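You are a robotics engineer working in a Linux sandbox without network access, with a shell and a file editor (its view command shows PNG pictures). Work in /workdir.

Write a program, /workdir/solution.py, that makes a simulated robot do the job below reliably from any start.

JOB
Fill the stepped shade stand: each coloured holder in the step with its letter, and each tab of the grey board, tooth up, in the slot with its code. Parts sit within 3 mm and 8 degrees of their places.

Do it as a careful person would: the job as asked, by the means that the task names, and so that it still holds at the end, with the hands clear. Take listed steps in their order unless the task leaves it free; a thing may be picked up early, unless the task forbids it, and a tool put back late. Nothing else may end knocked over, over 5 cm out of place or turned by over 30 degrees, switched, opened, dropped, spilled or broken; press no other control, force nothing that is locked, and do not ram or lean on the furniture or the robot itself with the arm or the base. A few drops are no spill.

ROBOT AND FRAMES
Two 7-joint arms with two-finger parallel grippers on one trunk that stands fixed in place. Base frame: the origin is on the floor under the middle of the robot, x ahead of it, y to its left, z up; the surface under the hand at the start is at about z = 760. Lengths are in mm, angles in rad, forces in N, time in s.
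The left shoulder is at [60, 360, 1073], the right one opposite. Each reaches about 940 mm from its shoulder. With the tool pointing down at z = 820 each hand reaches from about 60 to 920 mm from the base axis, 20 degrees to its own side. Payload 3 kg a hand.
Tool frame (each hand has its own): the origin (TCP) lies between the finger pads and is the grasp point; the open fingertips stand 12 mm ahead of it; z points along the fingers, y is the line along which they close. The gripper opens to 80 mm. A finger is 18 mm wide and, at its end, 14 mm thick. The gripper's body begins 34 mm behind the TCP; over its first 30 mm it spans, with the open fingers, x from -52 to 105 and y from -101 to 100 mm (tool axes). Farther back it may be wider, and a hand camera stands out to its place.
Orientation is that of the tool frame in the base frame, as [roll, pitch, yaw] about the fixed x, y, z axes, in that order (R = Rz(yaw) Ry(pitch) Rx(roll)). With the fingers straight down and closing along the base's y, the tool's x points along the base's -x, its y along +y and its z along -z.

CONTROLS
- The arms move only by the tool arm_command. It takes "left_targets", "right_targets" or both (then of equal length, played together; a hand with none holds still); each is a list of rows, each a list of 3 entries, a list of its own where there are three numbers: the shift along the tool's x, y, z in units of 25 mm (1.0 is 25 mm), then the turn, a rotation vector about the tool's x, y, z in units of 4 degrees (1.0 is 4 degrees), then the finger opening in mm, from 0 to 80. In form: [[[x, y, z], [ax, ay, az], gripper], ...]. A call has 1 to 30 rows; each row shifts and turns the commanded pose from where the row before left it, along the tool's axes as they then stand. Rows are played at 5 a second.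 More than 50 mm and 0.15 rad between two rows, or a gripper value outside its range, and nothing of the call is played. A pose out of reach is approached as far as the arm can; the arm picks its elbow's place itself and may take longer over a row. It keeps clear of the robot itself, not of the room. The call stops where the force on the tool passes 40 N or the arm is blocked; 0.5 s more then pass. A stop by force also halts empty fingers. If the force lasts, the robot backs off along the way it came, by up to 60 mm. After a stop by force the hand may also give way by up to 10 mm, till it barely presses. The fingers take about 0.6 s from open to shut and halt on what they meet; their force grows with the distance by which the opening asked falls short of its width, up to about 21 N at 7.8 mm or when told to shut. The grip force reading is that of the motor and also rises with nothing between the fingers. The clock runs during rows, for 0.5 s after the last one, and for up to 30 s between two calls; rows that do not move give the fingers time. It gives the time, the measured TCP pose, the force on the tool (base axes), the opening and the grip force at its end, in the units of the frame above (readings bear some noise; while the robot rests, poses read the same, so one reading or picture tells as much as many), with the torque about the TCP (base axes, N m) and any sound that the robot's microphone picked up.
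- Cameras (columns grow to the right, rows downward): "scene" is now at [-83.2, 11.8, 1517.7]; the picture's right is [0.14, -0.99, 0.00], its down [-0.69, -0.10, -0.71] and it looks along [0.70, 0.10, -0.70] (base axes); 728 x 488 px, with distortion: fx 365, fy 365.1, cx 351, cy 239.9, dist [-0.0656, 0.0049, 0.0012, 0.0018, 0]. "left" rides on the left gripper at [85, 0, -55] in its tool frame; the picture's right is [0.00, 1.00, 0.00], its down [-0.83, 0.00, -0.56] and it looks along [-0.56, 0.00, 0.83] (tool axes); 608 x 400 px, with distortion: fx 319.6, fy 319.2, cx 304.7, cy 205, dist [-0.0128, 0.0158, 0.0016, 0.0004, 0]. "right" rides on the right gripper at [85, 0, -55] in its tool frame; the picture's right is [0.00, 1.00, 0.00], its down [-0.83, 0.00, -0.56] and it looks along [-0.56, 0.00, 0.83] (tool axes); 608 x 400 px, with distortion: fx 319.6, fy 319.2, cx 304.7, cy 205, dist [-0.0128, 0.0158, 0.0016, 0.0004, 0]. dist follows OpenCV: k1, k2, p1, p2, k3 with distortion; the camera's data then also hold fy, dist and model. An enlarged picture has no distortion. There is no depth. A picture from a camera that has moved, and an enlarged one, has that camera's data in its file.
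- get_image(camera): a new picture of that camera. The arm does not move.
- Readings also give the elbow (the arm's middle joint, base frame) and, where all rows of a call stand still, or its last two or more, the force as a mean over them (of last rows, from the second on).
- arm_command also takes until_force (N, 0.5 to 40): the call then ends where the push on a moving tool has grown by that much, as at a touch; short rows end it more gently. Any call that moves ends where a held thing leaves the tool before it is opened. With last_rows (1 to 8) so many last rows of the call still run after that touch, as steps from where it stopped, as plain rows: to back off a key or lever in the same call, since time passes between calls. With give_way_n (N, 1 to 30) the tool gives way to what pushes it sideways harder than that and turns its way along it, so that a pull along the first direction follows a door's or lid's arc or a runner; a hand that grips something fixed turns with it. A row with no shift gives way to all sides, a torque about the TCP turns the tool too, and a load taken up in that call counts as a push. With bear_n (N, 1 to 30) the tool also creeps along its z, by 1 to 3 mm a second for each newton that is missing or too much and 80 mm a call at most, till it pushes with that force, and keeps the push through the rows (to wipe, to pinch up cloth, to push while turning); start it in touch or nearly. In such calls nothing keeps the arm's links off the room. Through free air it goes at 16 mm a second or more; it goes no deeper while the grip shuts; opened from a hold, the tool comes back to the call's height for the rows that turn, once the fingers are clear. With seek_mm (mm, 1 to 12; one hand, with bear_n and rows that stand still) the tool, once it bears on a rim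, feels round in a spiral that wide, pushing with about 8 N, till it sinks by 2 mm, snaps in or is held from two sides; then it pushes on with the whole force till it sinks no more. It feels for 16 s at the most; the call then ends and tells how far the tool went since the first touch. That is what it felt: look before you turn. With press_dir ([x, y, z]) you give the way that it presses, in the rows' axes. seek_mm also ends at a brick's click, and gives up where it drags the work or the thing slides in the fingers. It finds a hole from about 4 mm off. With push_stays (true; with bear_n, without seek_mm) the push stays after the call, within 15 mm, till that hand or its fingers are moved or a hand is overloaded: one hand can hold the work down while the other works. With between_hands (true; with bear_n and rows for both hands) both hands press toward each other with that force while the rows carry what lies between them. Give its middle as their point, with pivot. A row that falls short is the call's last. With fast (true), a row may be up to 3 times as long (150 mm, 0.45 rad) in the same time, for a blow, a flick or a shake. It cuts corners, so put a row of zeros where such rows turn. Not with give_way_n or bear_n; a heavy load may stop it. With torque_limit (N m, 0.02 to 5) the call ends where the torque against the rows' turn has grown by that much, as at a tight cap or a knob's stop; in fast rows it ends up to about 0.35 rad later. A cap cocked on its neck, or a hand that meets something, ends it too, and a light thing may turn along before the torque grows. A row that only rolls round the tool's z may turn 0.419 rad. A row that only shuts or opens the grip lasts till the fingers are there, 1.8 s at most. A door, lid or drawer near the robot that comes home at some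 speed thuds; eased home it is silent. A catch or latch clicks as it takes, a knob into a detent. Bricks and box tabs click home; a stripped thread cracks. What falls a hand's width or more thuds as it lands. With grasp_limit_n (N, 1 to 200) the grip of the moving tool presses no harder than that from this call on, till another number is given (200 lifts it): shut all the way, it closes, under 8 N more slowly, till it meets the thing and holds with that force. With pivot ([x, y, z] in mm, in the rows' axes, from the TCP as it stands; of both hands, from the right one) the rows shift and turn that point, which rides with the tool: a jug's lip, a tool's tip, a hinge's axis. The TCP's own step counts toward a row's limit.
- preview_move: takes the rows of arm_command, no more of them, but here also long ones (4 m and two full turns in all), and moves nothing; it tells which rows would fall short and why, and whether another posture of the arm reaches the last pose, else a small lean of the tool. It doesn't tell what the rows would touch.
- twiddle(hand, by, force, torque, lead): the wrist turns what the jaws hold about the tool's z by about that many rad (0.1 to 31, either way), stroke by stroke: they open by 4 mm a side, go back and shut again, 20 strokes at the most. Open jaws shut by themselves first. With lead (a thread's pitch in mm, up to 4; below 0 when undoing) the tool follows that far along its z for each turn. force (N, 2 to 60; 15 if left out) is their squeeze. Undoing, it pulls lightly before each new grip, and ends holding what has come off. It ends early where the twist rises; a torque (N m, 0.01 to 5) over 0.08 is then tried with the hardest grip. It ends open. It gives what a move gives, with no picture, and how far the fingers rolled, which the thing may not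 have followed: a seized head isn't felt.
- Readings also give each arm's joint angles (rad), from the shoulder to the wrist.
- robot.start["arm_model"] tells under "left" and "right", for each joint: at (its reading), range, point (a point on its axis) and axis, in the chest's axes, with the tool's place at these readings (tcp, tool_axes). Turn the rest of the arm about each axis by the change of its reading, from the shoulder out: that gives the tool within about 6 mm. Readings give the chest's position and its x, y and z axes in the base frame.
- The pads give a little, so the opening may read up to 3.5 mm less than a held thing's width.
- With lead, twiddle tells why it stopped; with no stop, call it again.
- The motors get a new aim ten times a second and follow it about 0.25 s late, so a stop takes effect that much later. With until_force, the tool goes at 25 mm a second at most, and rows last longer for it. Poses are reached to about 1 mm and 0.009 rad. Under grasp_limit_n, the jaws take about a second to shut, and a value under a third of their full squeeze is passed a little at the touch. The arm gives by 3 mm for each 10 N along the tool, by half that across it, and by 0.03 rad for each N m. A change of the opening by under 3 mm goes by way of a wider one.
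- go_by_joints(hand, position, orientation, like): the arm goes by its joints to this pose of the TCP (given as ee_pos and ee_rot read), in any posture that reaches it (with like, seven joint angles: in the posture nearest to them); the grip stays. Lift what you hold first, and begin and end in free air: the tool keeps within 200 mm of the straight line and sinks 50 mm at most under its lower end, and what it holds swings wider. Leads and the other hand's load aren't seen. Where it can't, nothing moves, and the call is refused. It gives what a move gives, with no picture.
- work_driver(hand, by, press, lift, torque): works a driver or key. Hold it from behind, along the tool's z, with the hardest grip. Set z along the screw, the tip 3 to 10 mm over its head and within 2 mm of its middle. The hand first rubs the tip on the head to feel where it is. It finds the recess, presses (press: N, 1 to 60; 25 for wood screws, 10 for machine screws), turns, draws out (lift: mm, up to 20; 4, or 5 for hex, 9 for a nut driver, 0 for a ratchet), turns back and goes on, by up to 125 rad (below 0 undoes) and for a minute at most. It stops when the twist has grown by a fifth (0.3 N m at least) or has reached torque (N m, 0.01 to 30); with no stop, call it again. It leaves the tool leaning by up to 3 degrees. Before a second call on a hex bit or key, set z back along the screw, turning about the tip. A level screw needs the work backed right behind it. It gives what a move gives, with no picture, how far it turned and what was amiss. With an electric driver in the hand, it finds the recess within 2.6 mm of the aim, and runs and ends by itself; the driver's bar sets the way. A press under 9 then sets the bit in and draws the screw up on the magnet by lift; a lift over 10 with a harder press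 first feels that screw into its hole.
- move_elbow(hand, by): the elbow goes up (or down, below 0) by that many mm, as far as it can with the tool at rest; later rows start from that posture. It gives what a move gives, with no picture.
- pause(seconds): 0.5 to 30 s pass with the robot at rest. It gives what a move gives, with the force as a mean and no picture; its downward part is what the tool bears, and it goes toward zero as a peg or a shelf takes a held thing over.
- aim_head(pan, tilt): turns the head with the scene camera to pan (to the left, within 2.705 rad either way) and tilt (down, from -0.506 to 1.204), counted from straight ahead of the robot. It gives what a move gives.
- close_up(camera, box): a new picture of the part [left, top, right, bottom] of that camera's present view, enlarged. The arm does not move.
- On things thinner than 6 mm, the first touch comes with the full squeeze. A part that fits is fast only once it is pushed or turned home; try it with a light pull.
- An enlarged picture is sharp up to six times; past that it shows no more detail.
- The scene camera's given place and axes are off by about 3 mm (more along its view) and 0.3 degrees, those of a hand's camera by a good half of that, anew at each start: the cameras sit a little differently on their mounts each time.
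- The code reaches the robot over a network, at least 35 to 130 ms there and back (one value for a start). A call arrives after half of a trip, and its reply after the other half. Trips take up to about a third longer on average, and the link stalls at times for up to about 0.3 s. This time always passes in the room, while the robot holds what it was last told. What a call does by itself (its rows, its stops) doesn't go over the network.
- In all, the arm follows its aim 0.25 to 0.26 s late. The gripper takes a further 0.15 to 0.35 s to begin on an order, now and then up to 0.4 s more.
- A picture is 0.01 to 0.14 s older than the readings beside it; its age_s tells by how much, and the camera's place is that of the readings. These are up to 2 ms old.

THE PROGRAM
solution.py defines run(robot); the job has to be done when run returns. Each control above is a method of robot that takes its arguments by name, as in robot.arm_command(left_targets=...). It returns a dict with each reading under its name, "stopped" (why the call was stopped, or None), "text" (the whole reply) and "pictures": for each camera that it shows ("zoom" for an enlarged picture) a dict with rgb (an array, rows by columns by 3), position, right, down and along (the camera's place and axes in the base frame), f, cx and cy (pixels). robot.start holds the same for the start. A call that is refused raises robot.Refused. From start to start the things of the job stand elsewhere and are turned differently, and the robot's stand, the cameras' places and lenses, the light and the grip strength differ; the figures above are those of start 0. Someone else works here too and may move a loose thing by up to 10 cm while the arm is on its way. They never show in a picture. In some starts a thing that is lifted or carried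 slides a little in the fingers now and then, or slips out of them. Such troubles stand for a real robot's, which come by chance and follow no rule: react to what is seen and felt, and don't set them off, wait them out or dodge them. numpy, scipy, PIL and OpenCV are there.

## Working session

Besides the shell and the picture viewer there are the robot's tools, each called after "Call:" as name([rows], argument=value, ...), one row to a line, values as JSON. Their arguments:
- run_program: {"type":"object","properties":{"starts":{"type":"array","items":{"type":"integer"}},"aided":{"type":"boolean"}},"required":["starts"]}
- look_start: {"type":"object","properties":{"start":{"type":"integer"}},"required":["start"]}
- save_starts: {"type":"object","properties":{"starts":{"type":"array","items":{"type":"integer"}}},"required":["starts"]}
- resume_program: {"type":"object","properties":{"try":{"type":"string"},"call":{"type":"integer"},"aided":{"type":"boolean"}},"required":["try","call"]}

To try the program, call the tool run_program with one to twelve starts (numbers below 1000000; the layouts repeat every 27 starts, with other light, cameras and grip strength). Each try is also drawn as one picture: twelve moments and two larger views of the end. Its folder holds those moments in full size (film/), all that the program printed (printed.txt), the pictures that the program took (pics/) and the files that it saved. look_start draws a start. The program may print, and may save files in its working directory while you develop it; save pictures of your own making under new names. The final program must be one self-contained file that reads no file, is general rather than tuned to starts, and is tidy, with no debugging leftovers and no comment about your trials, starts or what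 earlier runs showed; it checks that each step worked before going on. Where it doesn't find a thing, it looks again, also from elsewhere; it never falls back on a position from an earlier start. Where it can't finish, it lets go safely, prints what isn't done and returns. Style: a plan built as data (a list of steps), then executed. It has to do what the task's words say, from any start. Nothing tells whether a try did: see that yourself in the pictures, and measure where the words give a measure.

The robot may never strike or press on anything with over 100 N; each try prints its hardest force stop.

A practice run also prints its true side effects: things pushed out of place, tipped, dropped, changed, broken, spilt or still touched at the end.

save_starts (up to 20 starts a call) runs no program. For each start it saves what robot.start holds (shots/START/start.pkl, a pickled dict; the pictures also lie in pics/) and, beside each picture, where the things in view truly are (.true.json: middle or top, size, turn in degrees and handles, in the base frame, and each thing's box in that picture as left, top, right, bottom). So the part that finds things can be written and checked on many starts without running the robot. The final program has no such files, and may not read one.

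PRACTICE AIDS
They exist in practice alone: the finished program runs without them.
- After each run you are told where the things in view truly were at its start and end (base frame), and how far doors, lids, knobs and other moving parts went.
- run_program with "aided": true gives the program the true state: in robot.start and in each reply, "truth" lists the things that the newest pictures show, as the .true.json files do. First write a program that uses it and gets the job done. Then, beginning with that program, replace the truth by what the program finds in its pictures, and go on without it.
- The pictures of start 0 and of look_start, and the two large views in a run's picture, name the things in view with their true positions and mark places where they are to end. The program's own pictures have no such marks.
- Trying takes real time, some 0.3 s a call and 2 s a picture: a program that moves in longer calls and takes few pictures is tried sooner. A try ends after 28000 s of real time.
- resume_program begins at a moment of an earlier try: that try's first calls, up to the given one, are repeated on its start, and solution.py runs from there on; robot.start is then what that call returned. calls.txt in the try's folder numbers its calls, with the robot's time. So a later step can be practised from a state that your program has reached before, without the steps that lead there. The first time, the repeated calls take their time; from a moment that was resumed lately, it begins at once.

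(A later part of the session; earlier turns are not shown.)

```bash
cd /workdir; cat src/5_parts_handling.py
```

```text
# ---------------------------------------------------------------------------- how the parts are handled

FROM_ABOVE = [(-60, 0, 165)]
FROM_FRONT_OR_BACK = [(-110, 0, 125), (110, 0, 125)]
MISHAP_LIMIT, VAIN_SEARCH = 12, 4  # a vain search counts as this many mishaps
DROP = 2.5  # a part may be let go this far over the floor of its berth
PAST_FLOOR = 5.0  # a hand that aims this far past the floor is sure to feel it


class Thing:
    """frame is where the thing was last seen, or None while that is unknown."""

    def __init__(self, name, shape):
        self.name, self.shape, self.frame = name, shape, None

    def __str__(self):
        return self.name

    def middle(self, frame=None):
        return place(self.frame if frame is None else frame, self.shape.centre)

    def offset_from(self, frame):
        return norm(self.middle() - self.middle(frame)), gap(self.frame, frame)[1]

    def surroundings(self, frame=None, margin=0):
        outward = self.shape.corners - self.shape.centre
        corners = self.shape.centre + 1.25 * outward + margin * np.sign(outward)
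        return place(self.frame if frame is None else frame, corners)


class Part(Thing):
    """A thing that is carried.

    berth is what it sits in, sighting the last close view of it, and trail the two ends of its last way.
    """

    def __init__(self, name, shape, code):
        super().__init__(f"{name} {code}", shape)
        self.code, self.berth, self.sighting, self.trail = code, None, None, None
        self.mishaps = 0

    def given_up(self):
        return self.mishaps >= MISHAP_LIMIT

    def agrees_with(self, fit):
        return fit.support > self.least_support and np.less(self.offset_from(fit.frame), self.tolerance).all()

    def lies(self):
        return abs(self.frame[2, self.long_axis]) < 0.7

    def viewing_offsets(self):
        return FROM_ABOVE if self.lies() else FROM_FRONT_OR_BACK

    def levelled(self):
        """The frame that the part rolls into when level fingers close on it."""
        _, first, second = np.roll(self.frame[2, :3], -self.long_axis)
        roll = np.degrees(np.arctan2(first, second)) if self.lies() else 0.0
        return self.frame @ about(self.shape.centre, turn("xyz"[self.long_axis], 45 - (roll + 45) % 90))

    def refit_held(self, grip, view):
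        """The part as it sits in the fingers, where it may have slid down and swung."""
        firm = fit_shape(self.shape, self.frame, [view], self.held_doubt, self.held_reaches)
        if grip.width < TAB_HALF[1] or view.steepness(self.middle()) > 0.96:
            return firm  # Seen edge-on or from the top, a slide does not show; the descent feels it instead.
        tool = self.frame @ grip.frame
        slips = np.array([raised(tool @ turn("y", swing) @ inv(tool), -slide)
                          for slide in range(-2, 13) for swing in spread(self.swing, 3)])
        slid = search_shape(self.shape, self.frame, view, slips, self.held_doubt, blur=0.6, tries=2)
        return slid if slid.support > firm.support + 0.06 else firm

    def spine(self):
        """The frame in the middle of a lying part that has y along the part and x level."""
        along = self.frame[:3, self.long_axis]
        level = turn("z", heading(along) - 90)[:3, 0]
        return frame_of(self.middle(), [level, along, np.cross(level, along)])

    def attitude(self):
        """How the lying part is turned about its middle when it is laid down level."""
        return inv(self.spine()) @ self.levelled() @ shift(*self.shape.centre)

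    def breadth(self):
        """How wide the lying part is for level fingers."""
        return float(self.widths @ abs(inv(self.levelled()) @ self.spine())[:3, 0])

    def makeshift_tools(self, choices, flip):
        """Tool frames in the spine's frame, and finger openings, for rows of choices.

        A row holds: how far along the part (a share), how far aside, how much too high, and by
        how many degrees the hand is skewed, leans along the part and rolls over it.
        """
        along, aside, high, skew, _, roll = choices.T
        breadth, slant = self.breadth(), abs(np.tan(np.radians(skew)))
        tools = np.tile(np.eye(4), (len(choices), 1, 1))
        tools[:, :3, :3] = Rotation.from_euler("ZXY", choices[:, 3:], degrees=True).as_matrix()
        tools = tools @ turn("z", flip) @ DOWN
        x, y, z = tools[:, 2, :3].T
        tips = FINGER_TIP * z - 9 * abs(x) + breadth / 2 * abs(y) + np.maximum(0, -aside * y)
        tools[:, :2, 3] = aside[:, None] * tools[:, :2, 1]
        tools[:, 1, 3] += along * (self.grippable - breadth / 2 * slant - abs(aside) / 2) - 7 * tools[:, 1, 2]
        tools[:, 2, 3] = high - self.grip_depth - tips
        return tools, breadth * np.hypot(1, slant) + 18 * slant + 2 * abs(aside) + abs(roll) / 4 + 10


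# A way to hold a part: the tool's frame in the part's, the part's width there, the finger
# openings for taking and for leaving it, and how much it is disliked. slack leads from that
# frame to the one before the fingers close, if they are to draw the part straight.
Grip = namedtuple("Grip", "frame width taking leaving cost slack", defaults=[np.eye(4)])


class Berth:
    """A place for a part: the thing that carries it, its frame on that, and how deep it goes in."""

    def __init__(self, carrier, local, depth):
        self.carrier, self.local, self.depth = carrier, local, depth

    @property
    def frame(self):
        return self.carrier.frame @ self.local


def holder_grips():
    for roll, flip, offset, lean, depth in itertools.product(
            (0, 90, 180, 270), (-90, 90), (0, -20, 20, -37, 37), spread(45, 15), (6, 8, 15)):
        if depth == 15 or roll == 0:
            rise = 12 * np.cos(np.radians(lean)) + 9 * abs(np.sin(np.radians(lean))) - depth
            frame = (shift(*HOLDER.centre) @ turn("y", roll) @ shift(0, offset, 12 + rise)
                     @ turn("x", lean) @ turn("z", flip) @ DOWN)
            yield Grip(frame, 24.0, 38.0, 31.0, abs(offset) / 30 + abs(lean) / 15 + 2 * (depth < 8))


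def tab_grips():
    """Grips on the flat of the handle and, less liked, across its edges."""
    for flip, lean in itertools.product((0, 180), spread(30, 7.5)):
        for height in (37.5, 39.5):
            frame = shift(z=height - abs(lean) / 12) @ turn("x", lean) @ turn("z", flip - 90) @ DOWN
            yield Grip(frame, 3.0, 26.0, 17.0, abs(lean) / 12 + (height - 37.5) / 2)
        for height in (40.0, 46.0):
            frame = shift(z=height) @ turn("y", lean) @ turn("z", flip) @ DOWN
            yield Grip(frame, 9.6, 17.0, 16.0, 2.3 + abs(lean) / 12 + (height - 40) / 6)


def righting_grips():
    """Slanted grips with which a lying tab can be set upright; a fingertip's corner is near the ground."""
    for (yaw, width, reach), flip, lean in itertools.product(
            ((0, 9.6, 1.5), (-90, 3.0, 3.6)), (0, 180), (30, 45, 60, 75)):
        slant = turn("y", -lean) @ DOWN
        corner = place(slant, (-9, 0, FINGER_TIP))
        frame = turn("z", yaw) @ shift(*(reach, 0, 35) - corner) @ slant @ turn("z", flip)
        yield Grip(frame, width, width + 10, width + 7, abs(lean - 55) / 15)


def end_grips():
    """Grips on a lying tab from its foot to its tooth, for where the hand has no room across it."""
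    for side, flip, lean in itertools.product((90, -90), (0, 180), spread(30, 15)):
        rise = FINGER_TIP * np.cos(np.radians(lean)) + 9 * abs(np.sin(np.radians(lean))) - 1.0
        flat = shift(*TAB.centre) @ turn("y", side - np.sign(side) * TAB_SLANT) @ turn("z", 90)
        tool = shift(z=rise) @ turn("y", lean) @ turn("z", flip) @ DOWN
        yield Grip(flat @ tool, TAB_LENGTH, TAB_LENGTH + 10, TAB_LENGTH + 7, 3 + abs(lean) / 10)


def presses():
    """Tool frames that set the lowest part of the closed fingertips down on the origin."""
    tips = both_fingers(corners_of(FINGER_BOXES[0]), 0)
    for yaw, lean, roll in itertools.product(range(0, 360, 10), spread(20, 20), spread(15, 15)):
        tool = turn("z", yaw) @ turn("y", lean) @ turn("x", roll) @ DOWN
        corners = place(tool, tips)
        yield shift(*-corners[corners[:, 2] < corners[:, 2].min() + 1].mean(0)) @ tool


class Holder(Part):
    long_axis, grips = 1, list(holder_grips())
    lowest, safe_entry, tolerance = DROP, 1.5, (2.0, 3.0)
    least_support, loose_doubt = 0.6, HOLDER_DOUBT
    held_doubt, held_reaches, swing = (1, 3, 3, 4, 2, 0.5), (3.0, 2.0, 1.2, 0.8), 18
    widths, grippable, grip_depth = np.array([24.0, 100.0, 24.0]), 46.0, 3.0
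    leeway = [(-1, 1), (-23, 23), (0, 5), (-20, 20), (-50, 50), (-25, 25)]
    dislikes = np.array([1, 1 / 15, 1 / 4, 1 / 4, 1 / 30, 1 / 6])

    def __init__(self, letter):
        super().__init__("holder", HOLDER, letter)

    def refit(self, frame, view, reach=6.0):
        return refit_holder(self.code, frame, view, reach)


class Tab(Part):
    long_axis, upright_grips, lying_grips = 2, list(tab_grips()), [*righting_grips(), *end_grips()]
    lowest, safe_entry, tolerance = -PAST_FLOOR, 6.0, (3.0, 7.0)
    least_support, loose_doubt = 0.68, (0.5, 1.5, 1.5, 3, 0.7, 0.7)
    held_doubt, held_reaches, swing = (0.7, 0.7, 0.4, 1, 1, 0.5), (1.2, 0.8), 0
    widths, grippable, grip_depth = np.array([3.0, 9.6, 57.0]), 22.0, 4.0
    leeway = [(-1, 0.5), (-23, 23), (0, 3), (-50, 50), (-35, 35), (-0.5, 0.5)]
    dislikes = np.array([1, 1 / 15, 1 / 4, 1 / 20, 1 / 10, 0])

    def __init__(self, code):
        super().__init__("tab", TAB, code)

    @property
    def grips(self):
        return self.upright_grips + self.lying_grips * bool(self.lies())

    def refit(self, frame, view, reach=3.0):
        motions = desk_motions(self.middle(frame), spread(reach, 1))
        fit = search_shape(TAB, frame, view, motions, (0.7, 0.7, 1, 2, 2, 2), blur=0.6, tries=2)
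        match = code_matches(fit.frame, view)[CODES.index(self.code)]
        return Fit(fit.frame, (fit.support + match) / 2)
```

```bash
cd /workdir; sed -n 275,560p src/6_job.py
```

```text
            try:
                view = self.watch(spot, [offset], spot + corners_of(block(reach, reach, 0, 0)))
            except Trouble:
                continue
            yield spot, view

    def search_holder(self, holder):
        """The holder's frame, or None. It is looked for where it was, then wherever its colour shows."""
        chart = Chart(self.on_board((50, 0, 0)), 220, 460, 3.0)
        hints = [] if holder.frame is None else [(1, *holder.middle()[:2], heading(holder.frame[:, 0]))]
        spotted = (guess for views in self.search_views() for guess in guess_holder(holder.code, views, chart))
        for _, x, y, yaw in itertools.islice(itertools.chain(hints, spotted), 6):
            spot, best = np.array([x, y, DESK_Z + 18]), Fit(None, holder.least_support)
            note("guess", holder, spot)
            for _, view in self.glances(((spot, offset) for offset in SEARCH_OFFSETS[:3]), 80):
                closer = guess_holder(holder.code, [view], Chart(spot, 130, 130, 3.0))
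                if not closer:
                    break
                view = self.for_seeing(holder, view)
                guesses = self.resting_guesses(view, *closer[0][1:]) + [(x, y, DESK_Z + 3, yaw)]
                fit = fit_holder(holder.code, guesses, view)
                note("search", holder, fit.support, holder.middle(fit.frame), np.degrees(rotation_of(fit.frame)))
                if fit.support > best.support:
                    best, holder.sighting = fit, view
                if best.support > 0.75:
                    break
                spot[:2] = closer[0][1:3]
            if best.frame is not None:
                return best.frame
        return None

    def best_tab_fit(self, tab, looks, reach, enough):
        """The tab's best fit from the looks, which are only taken until a fit has enough support."""
        best = Fit(None, 0.0)
        for spot, view in self.glances(looks, reach):
            finder = LabelFinder(tab.code, view, spot)
            guess = finder.guess()
            note("label", tab, guess.support, spot)
            others = guess.support > 0.72 and self.side_views(view, 45.0, tab.surroundings(guess.frame, margin=20))
            fit = fit_tab(finder, guess.frame, others) if others else best
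            if fit.support > best.support:
                best, tab.sighting = fit, self.for_seeing(tab, view)
                note("tab found", reach, len(others), fit.support, tab.middle(fit.frame), fit.frame[2, :3])
            if best.support > enough:
                break
        return best

    def looks_along(self, way, first):
        """Looks at the spots of a way, then at the desk farther and farther off; first picks their sides."""
        offsets = np.roll(SEARCH_OFFSETS, -first, axis=0)
        spots = sorted(self.on_board(SEARCH_SPOTS), key=lambda spot: norm(spot - way.mean(0)))
        for group, chosen in [(way, [0, 1, 3])] + [(group, [2, 4]) for group in batches(spots, 6)]:
            for offset, spot in itertools.product(offsets[chosen], group):
                yield spot, offset

    def search_tab(self, tab):
        """The tab's frame, or None. It is looked for in the berths under its last way, then all about."""
        start, end = tab.trail
        way = np.linspace(tab.middle(end if tab.frame is None else tab.frame), tab.middle(start), 3)
        way[:, 2] = DESK_Z + 20
        for berth in [self.homes[tab], *self.free_sockets()]:
            if berth.carrier.frame is not None and norm(way[:, :2] - berth.frame[:2, 3], axis=1).min() < 20:
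                fit = self.sight(tab, berth.frame, FROM_FRONT_OR_BACK)
                if fit.support > tab.least_support:
                    return fit.frame
        looks = self.looks_along(way, tab.mishaps)
        while (fit := self.best_tab_fit(tab, looks, 65, TAB_SUSPECTED)).support > TAB_SUSPECTED:
            if fit.support < tab.least_support:
                closer = [(tab.middle(fit.frame), offset) for offset in np.multiply(SEARCH_OFFSETS, 0.85)]
                fit = self.best_tab_fit(tab, closer, 40, tab.least_support)
            if fit.support > TAB_FOUND:
                return resting_tab(fit.frame, (DESK_Z, self.board.frame[2, 3]))
        return None


# ---------------------------------------------------------------------------- handling

HOVER = 45.0

# Where a part is tried, one after another, relative to where its berth is seen; None is a fresh look.
NUDGES = [(0, 0), (0, 0), (0, 0), (-1, 0), (1, 0), (0, 1.5), (0, -1.5),
          None, (0, 0), (0, 3), (0, -3), (-2, 0), (2, 0)]

Leg = namedtuple("Leg", "arm grip berth")


class Handler(Lookout):
    """Takes parts up and puts them down."""

    def legs_to(self, part, goal, lean=False, spare=0):
        """The cheapest series of legs that takes the part to the berth; empty if there is none.

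        spare is how much more room than usual the hand is to have where it first takes the part.
        """
        terrain = self.terrain(part, lean)
        frames, _, taking, leaving, dislike, _ = map(np.array, zip(*part.grips))
        dislike = dislike + np.random.default_rng(part.mishaps).random(len(frames)) * min(part.mishaps, 3)
        dislike = 6 + np.concatenate([dislike + 0.5 * (arm is not self.busy_arm) for arm in self.arms])

        def strains(frame, openings, more=0):
            return np.concatenate([terrain.strain(arm.model, frame @ frames, openings, more) for arm in self.arms])

        berths = [goal]
        departures = [strains(part.levelled(), taking, spare) + dislike]
        arrivals = [strains(raised(goal.frame, DROP), leaving)]
        if np.isinf(departures[0]).all() or np.isinf(arrivals[0]).all():
            return []
        if np.isinf(departures[0] + arrivals[0]).all():
            berths = self.stops_for(part) + berths
            at_stops = [strains(stop.frame, taking) for stop in berths[:-1]]
            departures, arrivals = departures + [strain + dislike for strain in at_stops], at_stops + arrivals
        costs = np.array(departures)[:, None] + np.array(arrivals)[None]
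        chain = cheapest_chain(np.pad(costs.min(2), ((0, 1), (1, 0)), constant_values=np.inf))
        choices = [divmod(costs[a, b - 1].argmin(), len(frames)) for a, b in zip(chain, chain[1:])]
        return [Leg(self.arms[arm], part.grips[grip], berths[b - 1]) for (arm, grip), b in zip(choices, chain[1:])]

    def makeshift_grip(self, part):
        """The arm and grip that best fit the little room round a lying part, if any does."""
        terrain, spine = self.terrain(part, lean=True), part.spine()
        in_spine, random = inv(spine) @ part.levelled(), np.random.default_rng(part.mishaps)
        straight, skin = np.array([1, 0, 1, 0, 1, 0]), part.shape.skin[::5]

        def cost(choices, arm, flip):
            tools, openings = part.makeshift_tools(choices.T, flip)
            swung = spine @ tools @ inv(part.makeshift_tools(choices.T * straight, flip)[0]) @ in_spine
            return (terrain.crowding(arm.model, spine @ tools, openings) + part.dislikes @ abs(choices)
                    + terrain.bumping(place(part.levelled(), skin), place_all(swung, skin))
                    + TOUCHING * np.maximum(0, np.ceil(openings - 80)))

        def search(arm, end, flip, share_aside=1.0):
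            bounds = np.array([sorted((0, end)), np.multiply(part.leeway[1], share_aside), *part.leeway[2:]])
            best = differential_evolution(cost, bounds, (arm, flip), maxiter=24, popsize=16, seed=random,
                                          polish=False, vectorized=True, updating="deferred")
            note("makeshift", part, arm.side, flip, best.fun, best.x)
            return best.fun, best.x, (arm, end, flip)

        def best_of(results, count):
            return sorted(results, key=lambda result: result[0])[:count]

        found = best_of([search(*way) for way in itertools.product(self.arms, part.leeway[0], (-90, 90))], 3)
        if found[0][0] > 10:
            found += [search(*way, share_aside) for _, _, way in found for share_aside in (0.1, 0.4)]
        (least, choice, (arm, _, flip)), = best_of(found, 1)
        if least >= TOUCHING:
            return None, None
        (tool, held), (taking, _) = part.makeshift_tools(choice * [np.ones(6), straight], flip)
        return arm, Grip(inv(in_spine) @ held, part.breadth(), taking, part.breadth() + 16, least, inv(held) @ tool)

    def makeshift_legs(self, part, goal):
        """Legs that first take a part out of a tight spot and lay it down in the open."""
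        arm, grip = self.makeshift_grip(part)
        spots = self.open_spots(part, [part.attitude()])
        if arm and spots:
            tools = np.array([raised(spot.frame, 3) @ grip.frame for spot in spots])
            strains = self.terrain(part).strain(arm.model, tools, [grip.leaving] * len(spots))
            for k in strains.argsort()[:np.isfinite(strains).sum()]:
                with self.supposing({part: spots[k]}):
                    onward = self.legs_to(part, goal)
                if onward:
                    return [Leg(arm, grip, spots[k])] + onward
        return []

    def make_room(self, part):
        """Moves the nearest tab that can be moved to a socket farther from the part; tells if one was."""
        def distance(place_or_tab):
            return norm((place_or_tab.frame[:3, 3] - part.middle())[:2])

        for tab in sorted((tab for tab in self.waiting_tabs() if tab.berth), key=distance):
            for socket in sorted(self.free_sockets(), key=distance, reverse=True):
                if distance(tab) < min(130, distance(socket) - 30):
                    legs = self.legs_to(tab, socket)
                    if len(legs) == 1:
                        self.carry(tab, legs[0])
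                        return True
        return False

    def slides(self, part, goal):
        """Motions along the desk, long ones first, after which a hand could take the part to the goal."""
        terrain, spine = self.terrain(part, lean=True), part.spine()
        skin = place(part.frame, part.shape.skin)
        for distance, end in itertools.product((60, 30), (1, -1)):
            tip = skin[end * place(inv(spine), skin)[:, 1] > part.grippable - 4]
            ways = [shift(*turn("z", heading(end * spine[:, 1]) + veer)[:3, 0] * distance) for veer in (0, -9, 9)]
            slide = min(ways, key=lambda way: terrain.bumping(tip, place(way, tip)))
            if terrain.room(place(slide, tip), 1) > -8:
                with self.supposing({part: self.place_of(slide @ part.frame)}):
                    helpful = self.legs_to(part, goal) or self.makeshift_legs(part, goal)
                if helpful:
                    yield slide

    def drag_tools(self, part, slide):
        """Ways (cost, arm, tool frame) to set the closed fingertips on a part for the slide."""
        terrain, spine = self.terrain(part, lean=True), part.spine()
        top = place(part.frame, part.shape.corners)[:, 2].max()
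        ahead = shift(*spine[:2, 3], top) @ turn("z", heading(spine[:, 1] * (spine[:3, 1] @ slide[:3, 3])))
        for arm, share in itertools.product(self.arms, (0, 0.4, 0.8)):
            for tools in batches(ahead @ shift(share * part.grippable) @ np.array(list(presses())), 54):
                stages = [raised(blend(np.eye(4), slide, done) @ tools, -4) for done in (0, 0.33, 0.67, 1)]
                costs = sum(terrain.crowding(arm.model, stage, np.zeros(len(stage))) for stage in stages)
                yield costs.min() + share, arm, tools[costs.argmin()]

    def drag_out(self, part, goal):
        """Draws a part out of a tight spot under the closed fingertips; tells if there was a way to."""
        for slide in self.slides(part, goal):
            cost, arm, tool = min(self.drag_tools(part, slide), key=lambda way: way[0])
            note("drag", part, cost, arm.side, tool[:3, 3], tool[:3, 2], heading(tool[:, 1]), slide[:3, 3])
            if cost < TOUCHING:
                self.travel(arm, raised(tool, HOVER), 0.0)
                if arm.play([raised(tool, -8)], pace=5, until_force=2):
                    arm.bear_down([arm.aim] * 5 + [slide @ arm.aim], 4, pace=4)
                    note("dragged", arm.pose[:3, 3], arm.force)
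                    part.frame = slide @ part.frame
                arm.move([raised(arm.aim, HOVER)])
                self.inspect(part)
                return True
        return False

    def holds(self, arm):
        skew = gap(np.eye(4), self.grip.slack)[1]
        return -0.5 - 0.3 * min(self.grip.width, 10) < arm.width - self.grip.width < 1.5 + skew / 3

    def check_hold(self, arm):
        if not self.holds(arm):
            raise Trouble(f"{self.held} is not properly between the fingers")

    def confirm(self, part, view):
        """Whether the view from over a part shows it where it was; its frame is made more exact."""
        if isinstance(part, Tab) and part.berth:
            in_place = self.check_carrier(part.berth.carrier, view)
            if not in_place:
                self.search_carriers()
            return in_place
        view = self.for_seeing(part, view)
        fit = part.refit(part.frame, view, reach=3)
        note("hover", part, fit.support, part.middle(fit.frame) - part.middle(), np.degrees(rotation_of(inv(part.frame) @ fit.frame)))
        if fit.support < 0.4 or np.greater(part.offset_from(fit.frame), (5, 9)).any():
            return False
        part.frame = fit_shape(part.shape, fit.frame, [view, part.sighting], part.loose_doubt).frame
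        note("both", part, part.middle(), np.degrees(rotation_of(part.frame)))
        return True

    @staticmethod
    def reach_down(arm, tool, to_ground):
        """Lowers the open fingers to the tool frame, or on to the ground just under it."""
        near = raised(tool, 2.0 * to_ground)
        arm.move([arm.aim_for(near)], pace=5, until_force=5)
        if gap(arm.pose, near)[0] > 4 or arm.force[2] > 4:
            raise Trouble("something is in the way of the fingers")
        arm.settle(near, within=1.0)
        if to_ground:
            arm.play([raised(arm.aim, -4.5)], pace=0.7, until_force=2)
            note("ground", (arm.pose - tool)[:3, 3], arm.force)

    def way_up(self, arm):
        """Frames that lift the held part, and draw it out from under anything that overhangs it."""
        terrain, load = self.terrain(self.held, lean=True), place(inv(self.grip.frame), self.held.shape.skin)
        best, fewest = None, np.inf
        for x, y, yaw in sorted(itertools.product(spread(42, 6), repeat=3), key=norm):
            aside = shift(x, y) @ about(arm.aim[:3, 3], turn("z", yaw)) @ arm.aim
            touches = (terrain.over(place(raised(aside, HOVER), load), 4) < 0).sum()
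            if touches < 0.7 * fewest:
                way = np.array([raised(blend(arm.aim, aside, share), height)
                                for height, share in ((4, 0), (9, 0), (18, 0.2), (30, 0.7), (HOVER, 1))])
                if best is None or terrain.crowding(arm.model, way[2:], [arm.width] * 3).max() < TOUCHING:
                    best, fewest = way, touches
                    note("way up", x, y, yaw, touches)
            if fewest == 0:
                break
        return best

    def pick(self, arm, part, grip):
        """Takes the part up; tells whether it was still there."""
        over = raised(part.levelled() @ grip.frame @ grip.slack, HOVER)
        self.travel(arm, over, grip.taking)
        arm.settle(over, within=2.5)
        if not self.confirm(part, arm.look(part.surroundings(margin=15))):
            return False
        tool = part.levelled() @ grip.frame @ grip.slack
        self.reach_down(arm, tool, to_ground=isinstance(part, Tab) and part.lies())
        if any(gap(np.eye(4), grip.slack)):
            arm.shut_slowly()
        else:
            arm.set_fingers(0.0)
        x, _, z = place(inv(tool), arm.pose[:3, 3])
        self.held, self.grip, part.berth = part, grip._replace(frame=grip.frame @ shift(x, 0, z)), None
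        note("gripped", part, arm.width, x, z, arm.force)
```

```bash
cd /workdir; sed -n 1,330p src/2_vision.py
```

```text
# ---------------------------------------------------------------------------- pictures

class Lens:
    """A camera's plain picture data, its true seat as seen from its given one, and its white."""

    def __init__(self, picture):
        self.size = np.array(picture["rgb"].shape[1::-1])
        self.focal, self.middle = picture["f"], np.array([picture["cx"], picture["cy"]])
        self.seat, self.white = np.eye(4), np.ones(3)

    def box_around(self, camera, points):
        """The part of the camera's view that holds the points, in its own proportions."""
        if points is None:
            return [0, 0, *self.size.tolist()]
        local = place(inv(camera), points)
        pixels = local[:, :2] / np.maximum(local[:, 2:], 10) * self.focal + self.middle
        low, high = np.clip(pixels.min(0), 0, self.size), np.clip(pixels.max(0), 0, self.size)
        half = self.size / 2 * np.clip(((high - low + 8) / self.size).max(), 1 / 6, 1)
        middle = np.clip((low + high) / 2, half, self.size - half)
        return [int(value) for value in np.r_[middle - half, middle + half]]


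def camera_frame(picture):
    return frame_of(picture["position"], [picture[k] for k in ("right", "down", "along")])


def blocked(points, eye, solids):
    """Which points are hidden from the eye by any of the (frame, boxes) solids."""
    hidden = np.zeros(len(points), bool)
    for frame, boxes in solids:
        local = place(inv(frame), points)
        rays = place(inv(frame), eye) - local + 1e-9
        rays /= norm(rays, axis=1, keepdims=True)
        a = (boxes[:, None, 0] + 0.3 - local) / rays
        b = (boxes[:, None, 1] - 0.3 - local) / rays
        hidden |= (np.maximum(a, b).min(2) > np.maximum(np.minimum(a, b).max(2), 0.5)).any(0)
    return hidden


class View:
    """An enlarged (so undistorted) picture, with the solids that may hide things in it."""

    def __init__(self, picture, lens, given, solids=()):
        self.rgb = picture["rgb"].astype(np.float32)
        self.tone = cv2.GaussianBlur(16 * np.sqrt(self.rgb + 12), (0, 0), 0.7)
        self.given, self.lens, self.solids = given, lens, list(solids)
        self.focal, self.middle = picture["f"], np.array([picture["cx"], picture["cy"]])

    @property
    def frame(self):
        return self.given @ self.lens.seat

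    @property
    def eye(self):
        return self.frame[:3, 3]

    def project(self, points):
        local = place(inv(self.frame), points)
        return local[..., :2] / np.maximum(local[..., 2:], 1) * self.focal + self.middle

    def pixels_per_mm(self, point):
        return self.focal / norm(point - self.eye)

    def steepness(self, point):
        """1 for a point that is seen from straight above, 0 for one seen from the side."""
        return (self.eye - point)[2] / norm(self.eye - point)

    def inside(self, pixels, margin=4):
        size = np.array(self.rgb.shape[1::-1])
        return ((pixels > margin) & (pixels < size - 1 - margin)).all(-1)

    def shows(self, points, solids=()):
        seen = self.inside(self.project(points))
        seen[seen] = ~blocked(points[seen], self.eye, self.solids + list(solids))
        return seen

    def covered(self):
        """Which pixels are taken up by the solids, or nearly so."""
        mask = np.zeros(self.rgb.shape[:2], np.uint8)
        for frame, boxes in self.solids:
            for box in boxes:
                corners = self.project(place(frame, corners_of(box)))
                cv2.fillConvexPoly(mask, cv2.convexHull(np.int32(corners)), 1)
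        return cv2.dilate(mask, np.ones((19, 19))) > 0

    def read(self, points, image=None):
        """The image values at a two-dimensional array of points."""
        return sample(self.rgb if image is None else image, self.project(points))

    def edge_points(self, shape, frame):
        """The shape's visible edge points, their pixels and the edges' directions there."""
        points = place(frame, shape.points)
        pixels = self.project(points)
        along = self.project(points + shape.tangents @ frame[:3, :3].T) - pixels
        length = norm(along, axis=1)
        seen = self.shows(points, [(frame, shape.boxes)])
        seen &= length > 0.25 * self.pixels_per_mm(frame[:3, 3])
        return points[seen], pixels[seen], along[seen] / length[seen, None]


def sample(image, pixels):
    pixels = pixels.astype(np.float32)
    return cv2.remap(image, pixels[..., 0], pixels[..., 1], cv2.INTER_LINEAR,
                     borderMode=cv2.BORDER_REPLICATE)


def disc(radius):
    return cv2.getStructuringElement(cv2.MORPH_ELLIPSE, (2 * radius + 1,) * 2)


def across(along):
    return np.c_[-along[:, 1], along[:, 0]]


# ---------------------------------------------------------------------------- fitting shapes

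Fit = namedtuple("Fit", "frame support")
EDGE_CONTRAST = 4.0
AIMING_ERROR = 0.0015


def nearest_edges(view, pixels, along, reach):
    """How far across each edge point the picture shows an edge (NaN where it shows none)."""
    steps = np.arange(-reach - 1, reach + 1.01, 0.5)
    lines = pixels[:, None] + steps[None, :, None] * across(along)[:, None]
    profile = np.mean([sample(view.tone, lines + k * along[:, None]) for k in range(-2, 3)], 0)
    slope, steps = norm(profile[:, 2:] - profile[:, :-2], axis=2), steps[2:-2]
    before, here, after = slope[:, :-2], slope[:, 1:-1], slope[:, 2:]
    peaks = (here >= after) & (here > before) & (here > EDGE_CONTRAST)
    merit = peaks * np.sqrt(here) * np.exp(-(steps / reach) ** 2)
    best = np.arange(len(pixels)), merit.argmax(1)
    bend = np.minimum((before - 2 * here + after)[best], -1e-6)
    return np.where(peaks[best], steps[best[1]] + 0.25 * (before - after)[best] / bend, np.nan)


def fit_shape(shape, frame, views, doubt, reaches=(2.0, 1.2, 0.8)):
    """Moves the shape onto the edges in the views; support is the share of edges then found.

    doubt says how far it may move: mm along and degrees about its own axes. reaches are the
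    search distances of the rounds, in mm.
    """
    doubt = np.r_[doubt[:3], np.radians(doubt[3:])]
    moved = np.zeros(6)
    for reach in np.repeat(reaches, 2):
        normal, pull = np.diag(doubt ** -2.0), -moved / doubt ** 2
        hits = []
        for view in views:
            points, pixels, along = view.edge_points(shape, frame)
            if len(points) < 4:
                continue
            scale = view.pixels_per_mm(place(frame, shape.centre))
            window = max(2.0, reach * scale)
            miss = nearest_edges(view, pixels, along, window)
            hits.append(abs(miss) < max(1.0, 0.45 * scale))
            found = ~np.isnan(miss)
            points, miss, normals = points[found], miss[found], across(along[found])
            local = place(inv(view.frame), points)
            in_camera = np.c_[normals, -(normals * local[:, :2]).sum(1) / local[:, 2]]
            in_part = (in_camera * view.focal / local[:, 2:]) @ view.frame[:3, :3].T @ frame[:3, :3]
            rows = np.c_[in_part, np.cross(place(inv(frame), points) - shape.centre, in_part)]
            weight = 1 / (1 + (3 * miss / window) ** 2) ** 2 / max(1.0, len(points) / 60)
            normal += rows.T @ (rows * weight[:, None])
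            pull += rows.T @ (miss * weight)
        if not hits:
            return Fit(frame, 0.0)
        step = np.linalg.solve(normal, pull)
        moved += step
        frame = frame @ about(shape.centre, motion_of(step))
    return Fit(frame, np.concatenate(hits).mean())


def search_shape(shape, frame, view, motions, doubt, blur=0.8, tries=4):
    """Tries the frame moved by each of the motions, and fits the shape from the best few."""
    points, _, along = view.edge_points(shape, frame)
    if len(points) < 4:
        return Fit(frame, 0.0)
    every = max(1, len(points) // 200)
    points, (x, y) = points[::every], along[::every].T
    sigma = max(0.8, round(2 * blur * view.pixels_per_mm(place(frame, shape.centre))) / 2)
    merit = []
    for batch in batches(motions, 500):
        pixels = view.project(place_all(batch, points))
        xx, xy, yy = np.moveaxis(sample(edge_field(view, sigma), pixels), -1, 0)
        merit.append((((xx - yy) * (y * y - x * x) - 4 * xy * x * y) * view.inside(pixels)).sum(1))
    merit, fits = np.concatenate(merit), []
    marks = view.project(place_all(motions, points[::max(1, len(points) // 12)]))
    for _ in range(tries):
        best = merit.argmax()
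        fits.append(fit_shape(shape, motions[best] @ frame, [view], doubt, blur * np.array((2.2, 1.4, 0.9))))
        merit[norm(marks - marks[best], axis=2).mean(1) < 2 * sigma] = -np.inf
    return max(fits, key=lambda fit: fit.support)


@functools.lru_cache(maxsize=2)
def edge_field(view, sigma):
    """The blurred directions of a picture's edges, with weak and strong ones counting alike."""
    dx, dy = (cv2.Sobel(view.tone, cv2.CV_32F, *order) / 8 for order in ((1, 0), (0, 1)))
    field = np.dstack([(dx * dx).sum(2), (dx * dy).sum(2), (dy * dy).sum(2)])
    field /= (field[..., 0] + field[..., 2] + (1.5 * EDGE_CONTRAST) ** 2)[..., None]
    return cv2.GaussianBlur(field, (0, 0), sigma)


def desk_motions(centre, slides, yaws=(0,), lifts=(0,)):
    """All combinations of shifts along the desk, turns about the centre, and lifts."""
    turns = [about(centre, turn("z", yaw)) for yaw in yaws]
    shifts = [shift(*xyz) for xyz in itertools.product(slides, slides, lifts)]
    return (np.array(shifts)[:, None] @ np.array(turns)[None]).reshape(-1, 4, 4)


# ---------------------------------------------------------------------------- colour and print

HUES = {"A": 5.0, "B": 52.0, "C": 208.0}


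def colourfulness(rgb, white, letter):
    """How much each pixel looks like the colour that goes with a letter, from 0 to 1."""
    hue, saturation, value = np.moveaxis(
        cv2.cvtColor((rgb / white * white.mean()).astype(np.float32), cv2.COLOR_RGB2HSV), -1, 0)
    off = abs((hue - HUES[letter] + 180) % 360 - 180)
    width, palest, deepest = {"A": (13, 0.3, 0.8), "B": (14, 0.1, 1.1), "C": (18, 0.14, 0.7)}[letter]
    return (np.clip((width - off) / 5, 0, 1) * np.clip((saturation - palest) / 0.1, 0, 1)
            * np.clip((deepest - saturation) / 0.1 + 0.5, 0, 1) * np.clip(value / 15 - 1.5, 0, 1))


def colour_letter_costs(colour, white):
    """How far a colour's hue lies from that of each letter, in degrees."""
    hue = cv2.cvtColor(np.float32([[colour / white]]), cv2.COLOR_RGB2HSV)[0, 0, 0]
    return np.array([abs((hue - HUES[letter] + 180) % 360 - 180) for letter in LETTERS])


def likeness(a, b):
    a, b = a - a.mean(), b - b.mean()
    return float((a * b).sum() / (norm(a) * norm(b) + 1e-6))


def facing(view, frame, face):
    """The cosine of the angle at which the camera sees a face."""
    ray = view.eye - place(frame, face.middle)
    return frame[:3, :3] @ np.cross(face.right, face.up) @ ray / norm(ray)


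def print_match(letter, frame, view):
    """How well the holder's print, and its blank faces, agree with the view; 1 is best."""
    total = weights = 0.0
    for face, ink in HOLDER_FACES[letter]:
        weight = facing(view, frame, face)
        points = place(frame, face_points(face))
        seen = view.shows(points[::2, ::2].reshape(-1, 3)) if weight > 0.25 else np.zeros(1)
        if seen.mean() < 0.2:
            continue
        blur = PRINT_SCALE * max(0.4, 0.8 / view.pixels_per_mm(frame[:3, 3]))
        shade, ink = (
            (cv2.GaussianBlur(image, (0, 0), blur) - cv2.GaussianBlur(image, (0, 0), 20))[::2, ::2]
            .ravel()[seen] for image in (np.log(view.read(points).mean(2) + 8), ink))
        match = likeness(-shade, ink) if ink.any() else 0.7 - min(1.2, shade.std() / 0.12)
        total += match * weight * seen.sum()
        weights += weight * seen.sum()
    return total / weights if weights else 0.4


def code_matches(frame, view):
    """How well a tab's print and colour band agree with each of the codes."""
    side = 1 if facing(view, frame, tab_face(1, TAB_CODE_Z, 15)) > 0 else -1
    wide = tab_face(side, TAB_CODE_Z, 17)._replace(height=13)
    dark = -view.read(place(frame, face_points(wide))).mean(2)
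    band = tab_face(side, np.mean(TAB_BAND), 4)._replace(height=6)
    colour = np.median(view.read(place(frame, face_points(band))).reshape(-1, 3), 0)
    hue_cost = dict(zip(LETTERS, np.minimum(colour_letter_costs(colour, view.lens.white) / 100, 0.3)))
    return np.array([
        cv2.matchTemplate(dark, cv2.GaussianBlur(TAB_INK[code], (0, 0), 1.2),
                          cv2.TM_CCOEFF_NORMED).max() - hue_cost[code[0]] for code in CODES])


# ---------------------------------------------------------------------------- searching the desk

class Chart:
    """A grid over the desk, onto which pictures are laid flat."""

    def __init__(self, middle, half_x, half_y, step):
        self.step = step
        self.xy = np.stack(np.meshgrid(middle[0] + spread(half_x, step),
                                       middle[1] + spread(half_y, step), indexing="ij"), -1)

    def at(self, z):
        return np.dstack([self.xy, np.full(self.xy.shape[:2], z)])

    def cells(self, points):
        return np.rint((points[..., :2] - self.xy[0, 0]) / self.step).astype(np.int32)

    def value(self, image, points, outside):
        """The image's values under the points."""
        i, j = np.moveaxis(self.cells(points), -1, 0)
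        within = (i >= 0) & (j >= 0) & (i < image.shape[0]) & (j < image.shape[1])
        return np.where(within, image[i * within, j * within], outside)

    def oblong(self, yaw, half, size, offset=0.0):
        """A turned rectangle, drawn on a small square of the grid."""
        x, y = np.meshgrid(*[spread(size, self.step)] * 2, indexing="ij")
        c, s = np.cos(np.radians(yaw)), np.sin(np.radians(yaw))
        return np.float32((abs(c * x + s * y - offset) <= half[0]) & (abs(c * y - s * x) <= half[1]))

    def peaks(self, merits, yaws, count, apart):
        """The best (merit, x, y, yaw) of one merit image per yaw, no two close together."""
        best, which = np.max(merits, 0), np.argmax(merits, 0)
        found = []
        for _ in range(count):
            cell = np.unravel_index(best.argmax(), best.shape)
            found.append((best[cell], *self.xy[cell], yaws[which[cell]]))
            best[norm(self.xy - self.xy[cell], axis=2) < apart] = -np.inf
        return found


def mean_under(image, mask):
    return cv2.filter2D(image, -1, mask / mask.sum())


BOARD_GUESSES = 3


def guess_board(view):
    """Likely frames of the board: a grey oblong on the dark desk, with a white one on it."""
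    chart = Chart((700, 0), 420, 640, 5.0)
    light = view.read(chart.at(DESK_Z + 14), cv2.GaussianBlur(np.log(view.rgb.min(2) + 25), (0, 0), 1))
    yaws = spread(45, 3)
    merits = []
    for yaw in yaws:
        window = chart.oblong(yaw, np.add(BOARD_HALF, 28), 270)
        pattern = chart.oblong(yaw, BOARD_HALF, 270) + chart.oblong(yaw, (62, 68), 270, STEPS[1][0])
        pattern = (pattern - pattern.sum() / window.sum()) * window
        variance = mean_under(light ** 2, window) - mean_under(light, window) ** 2
```

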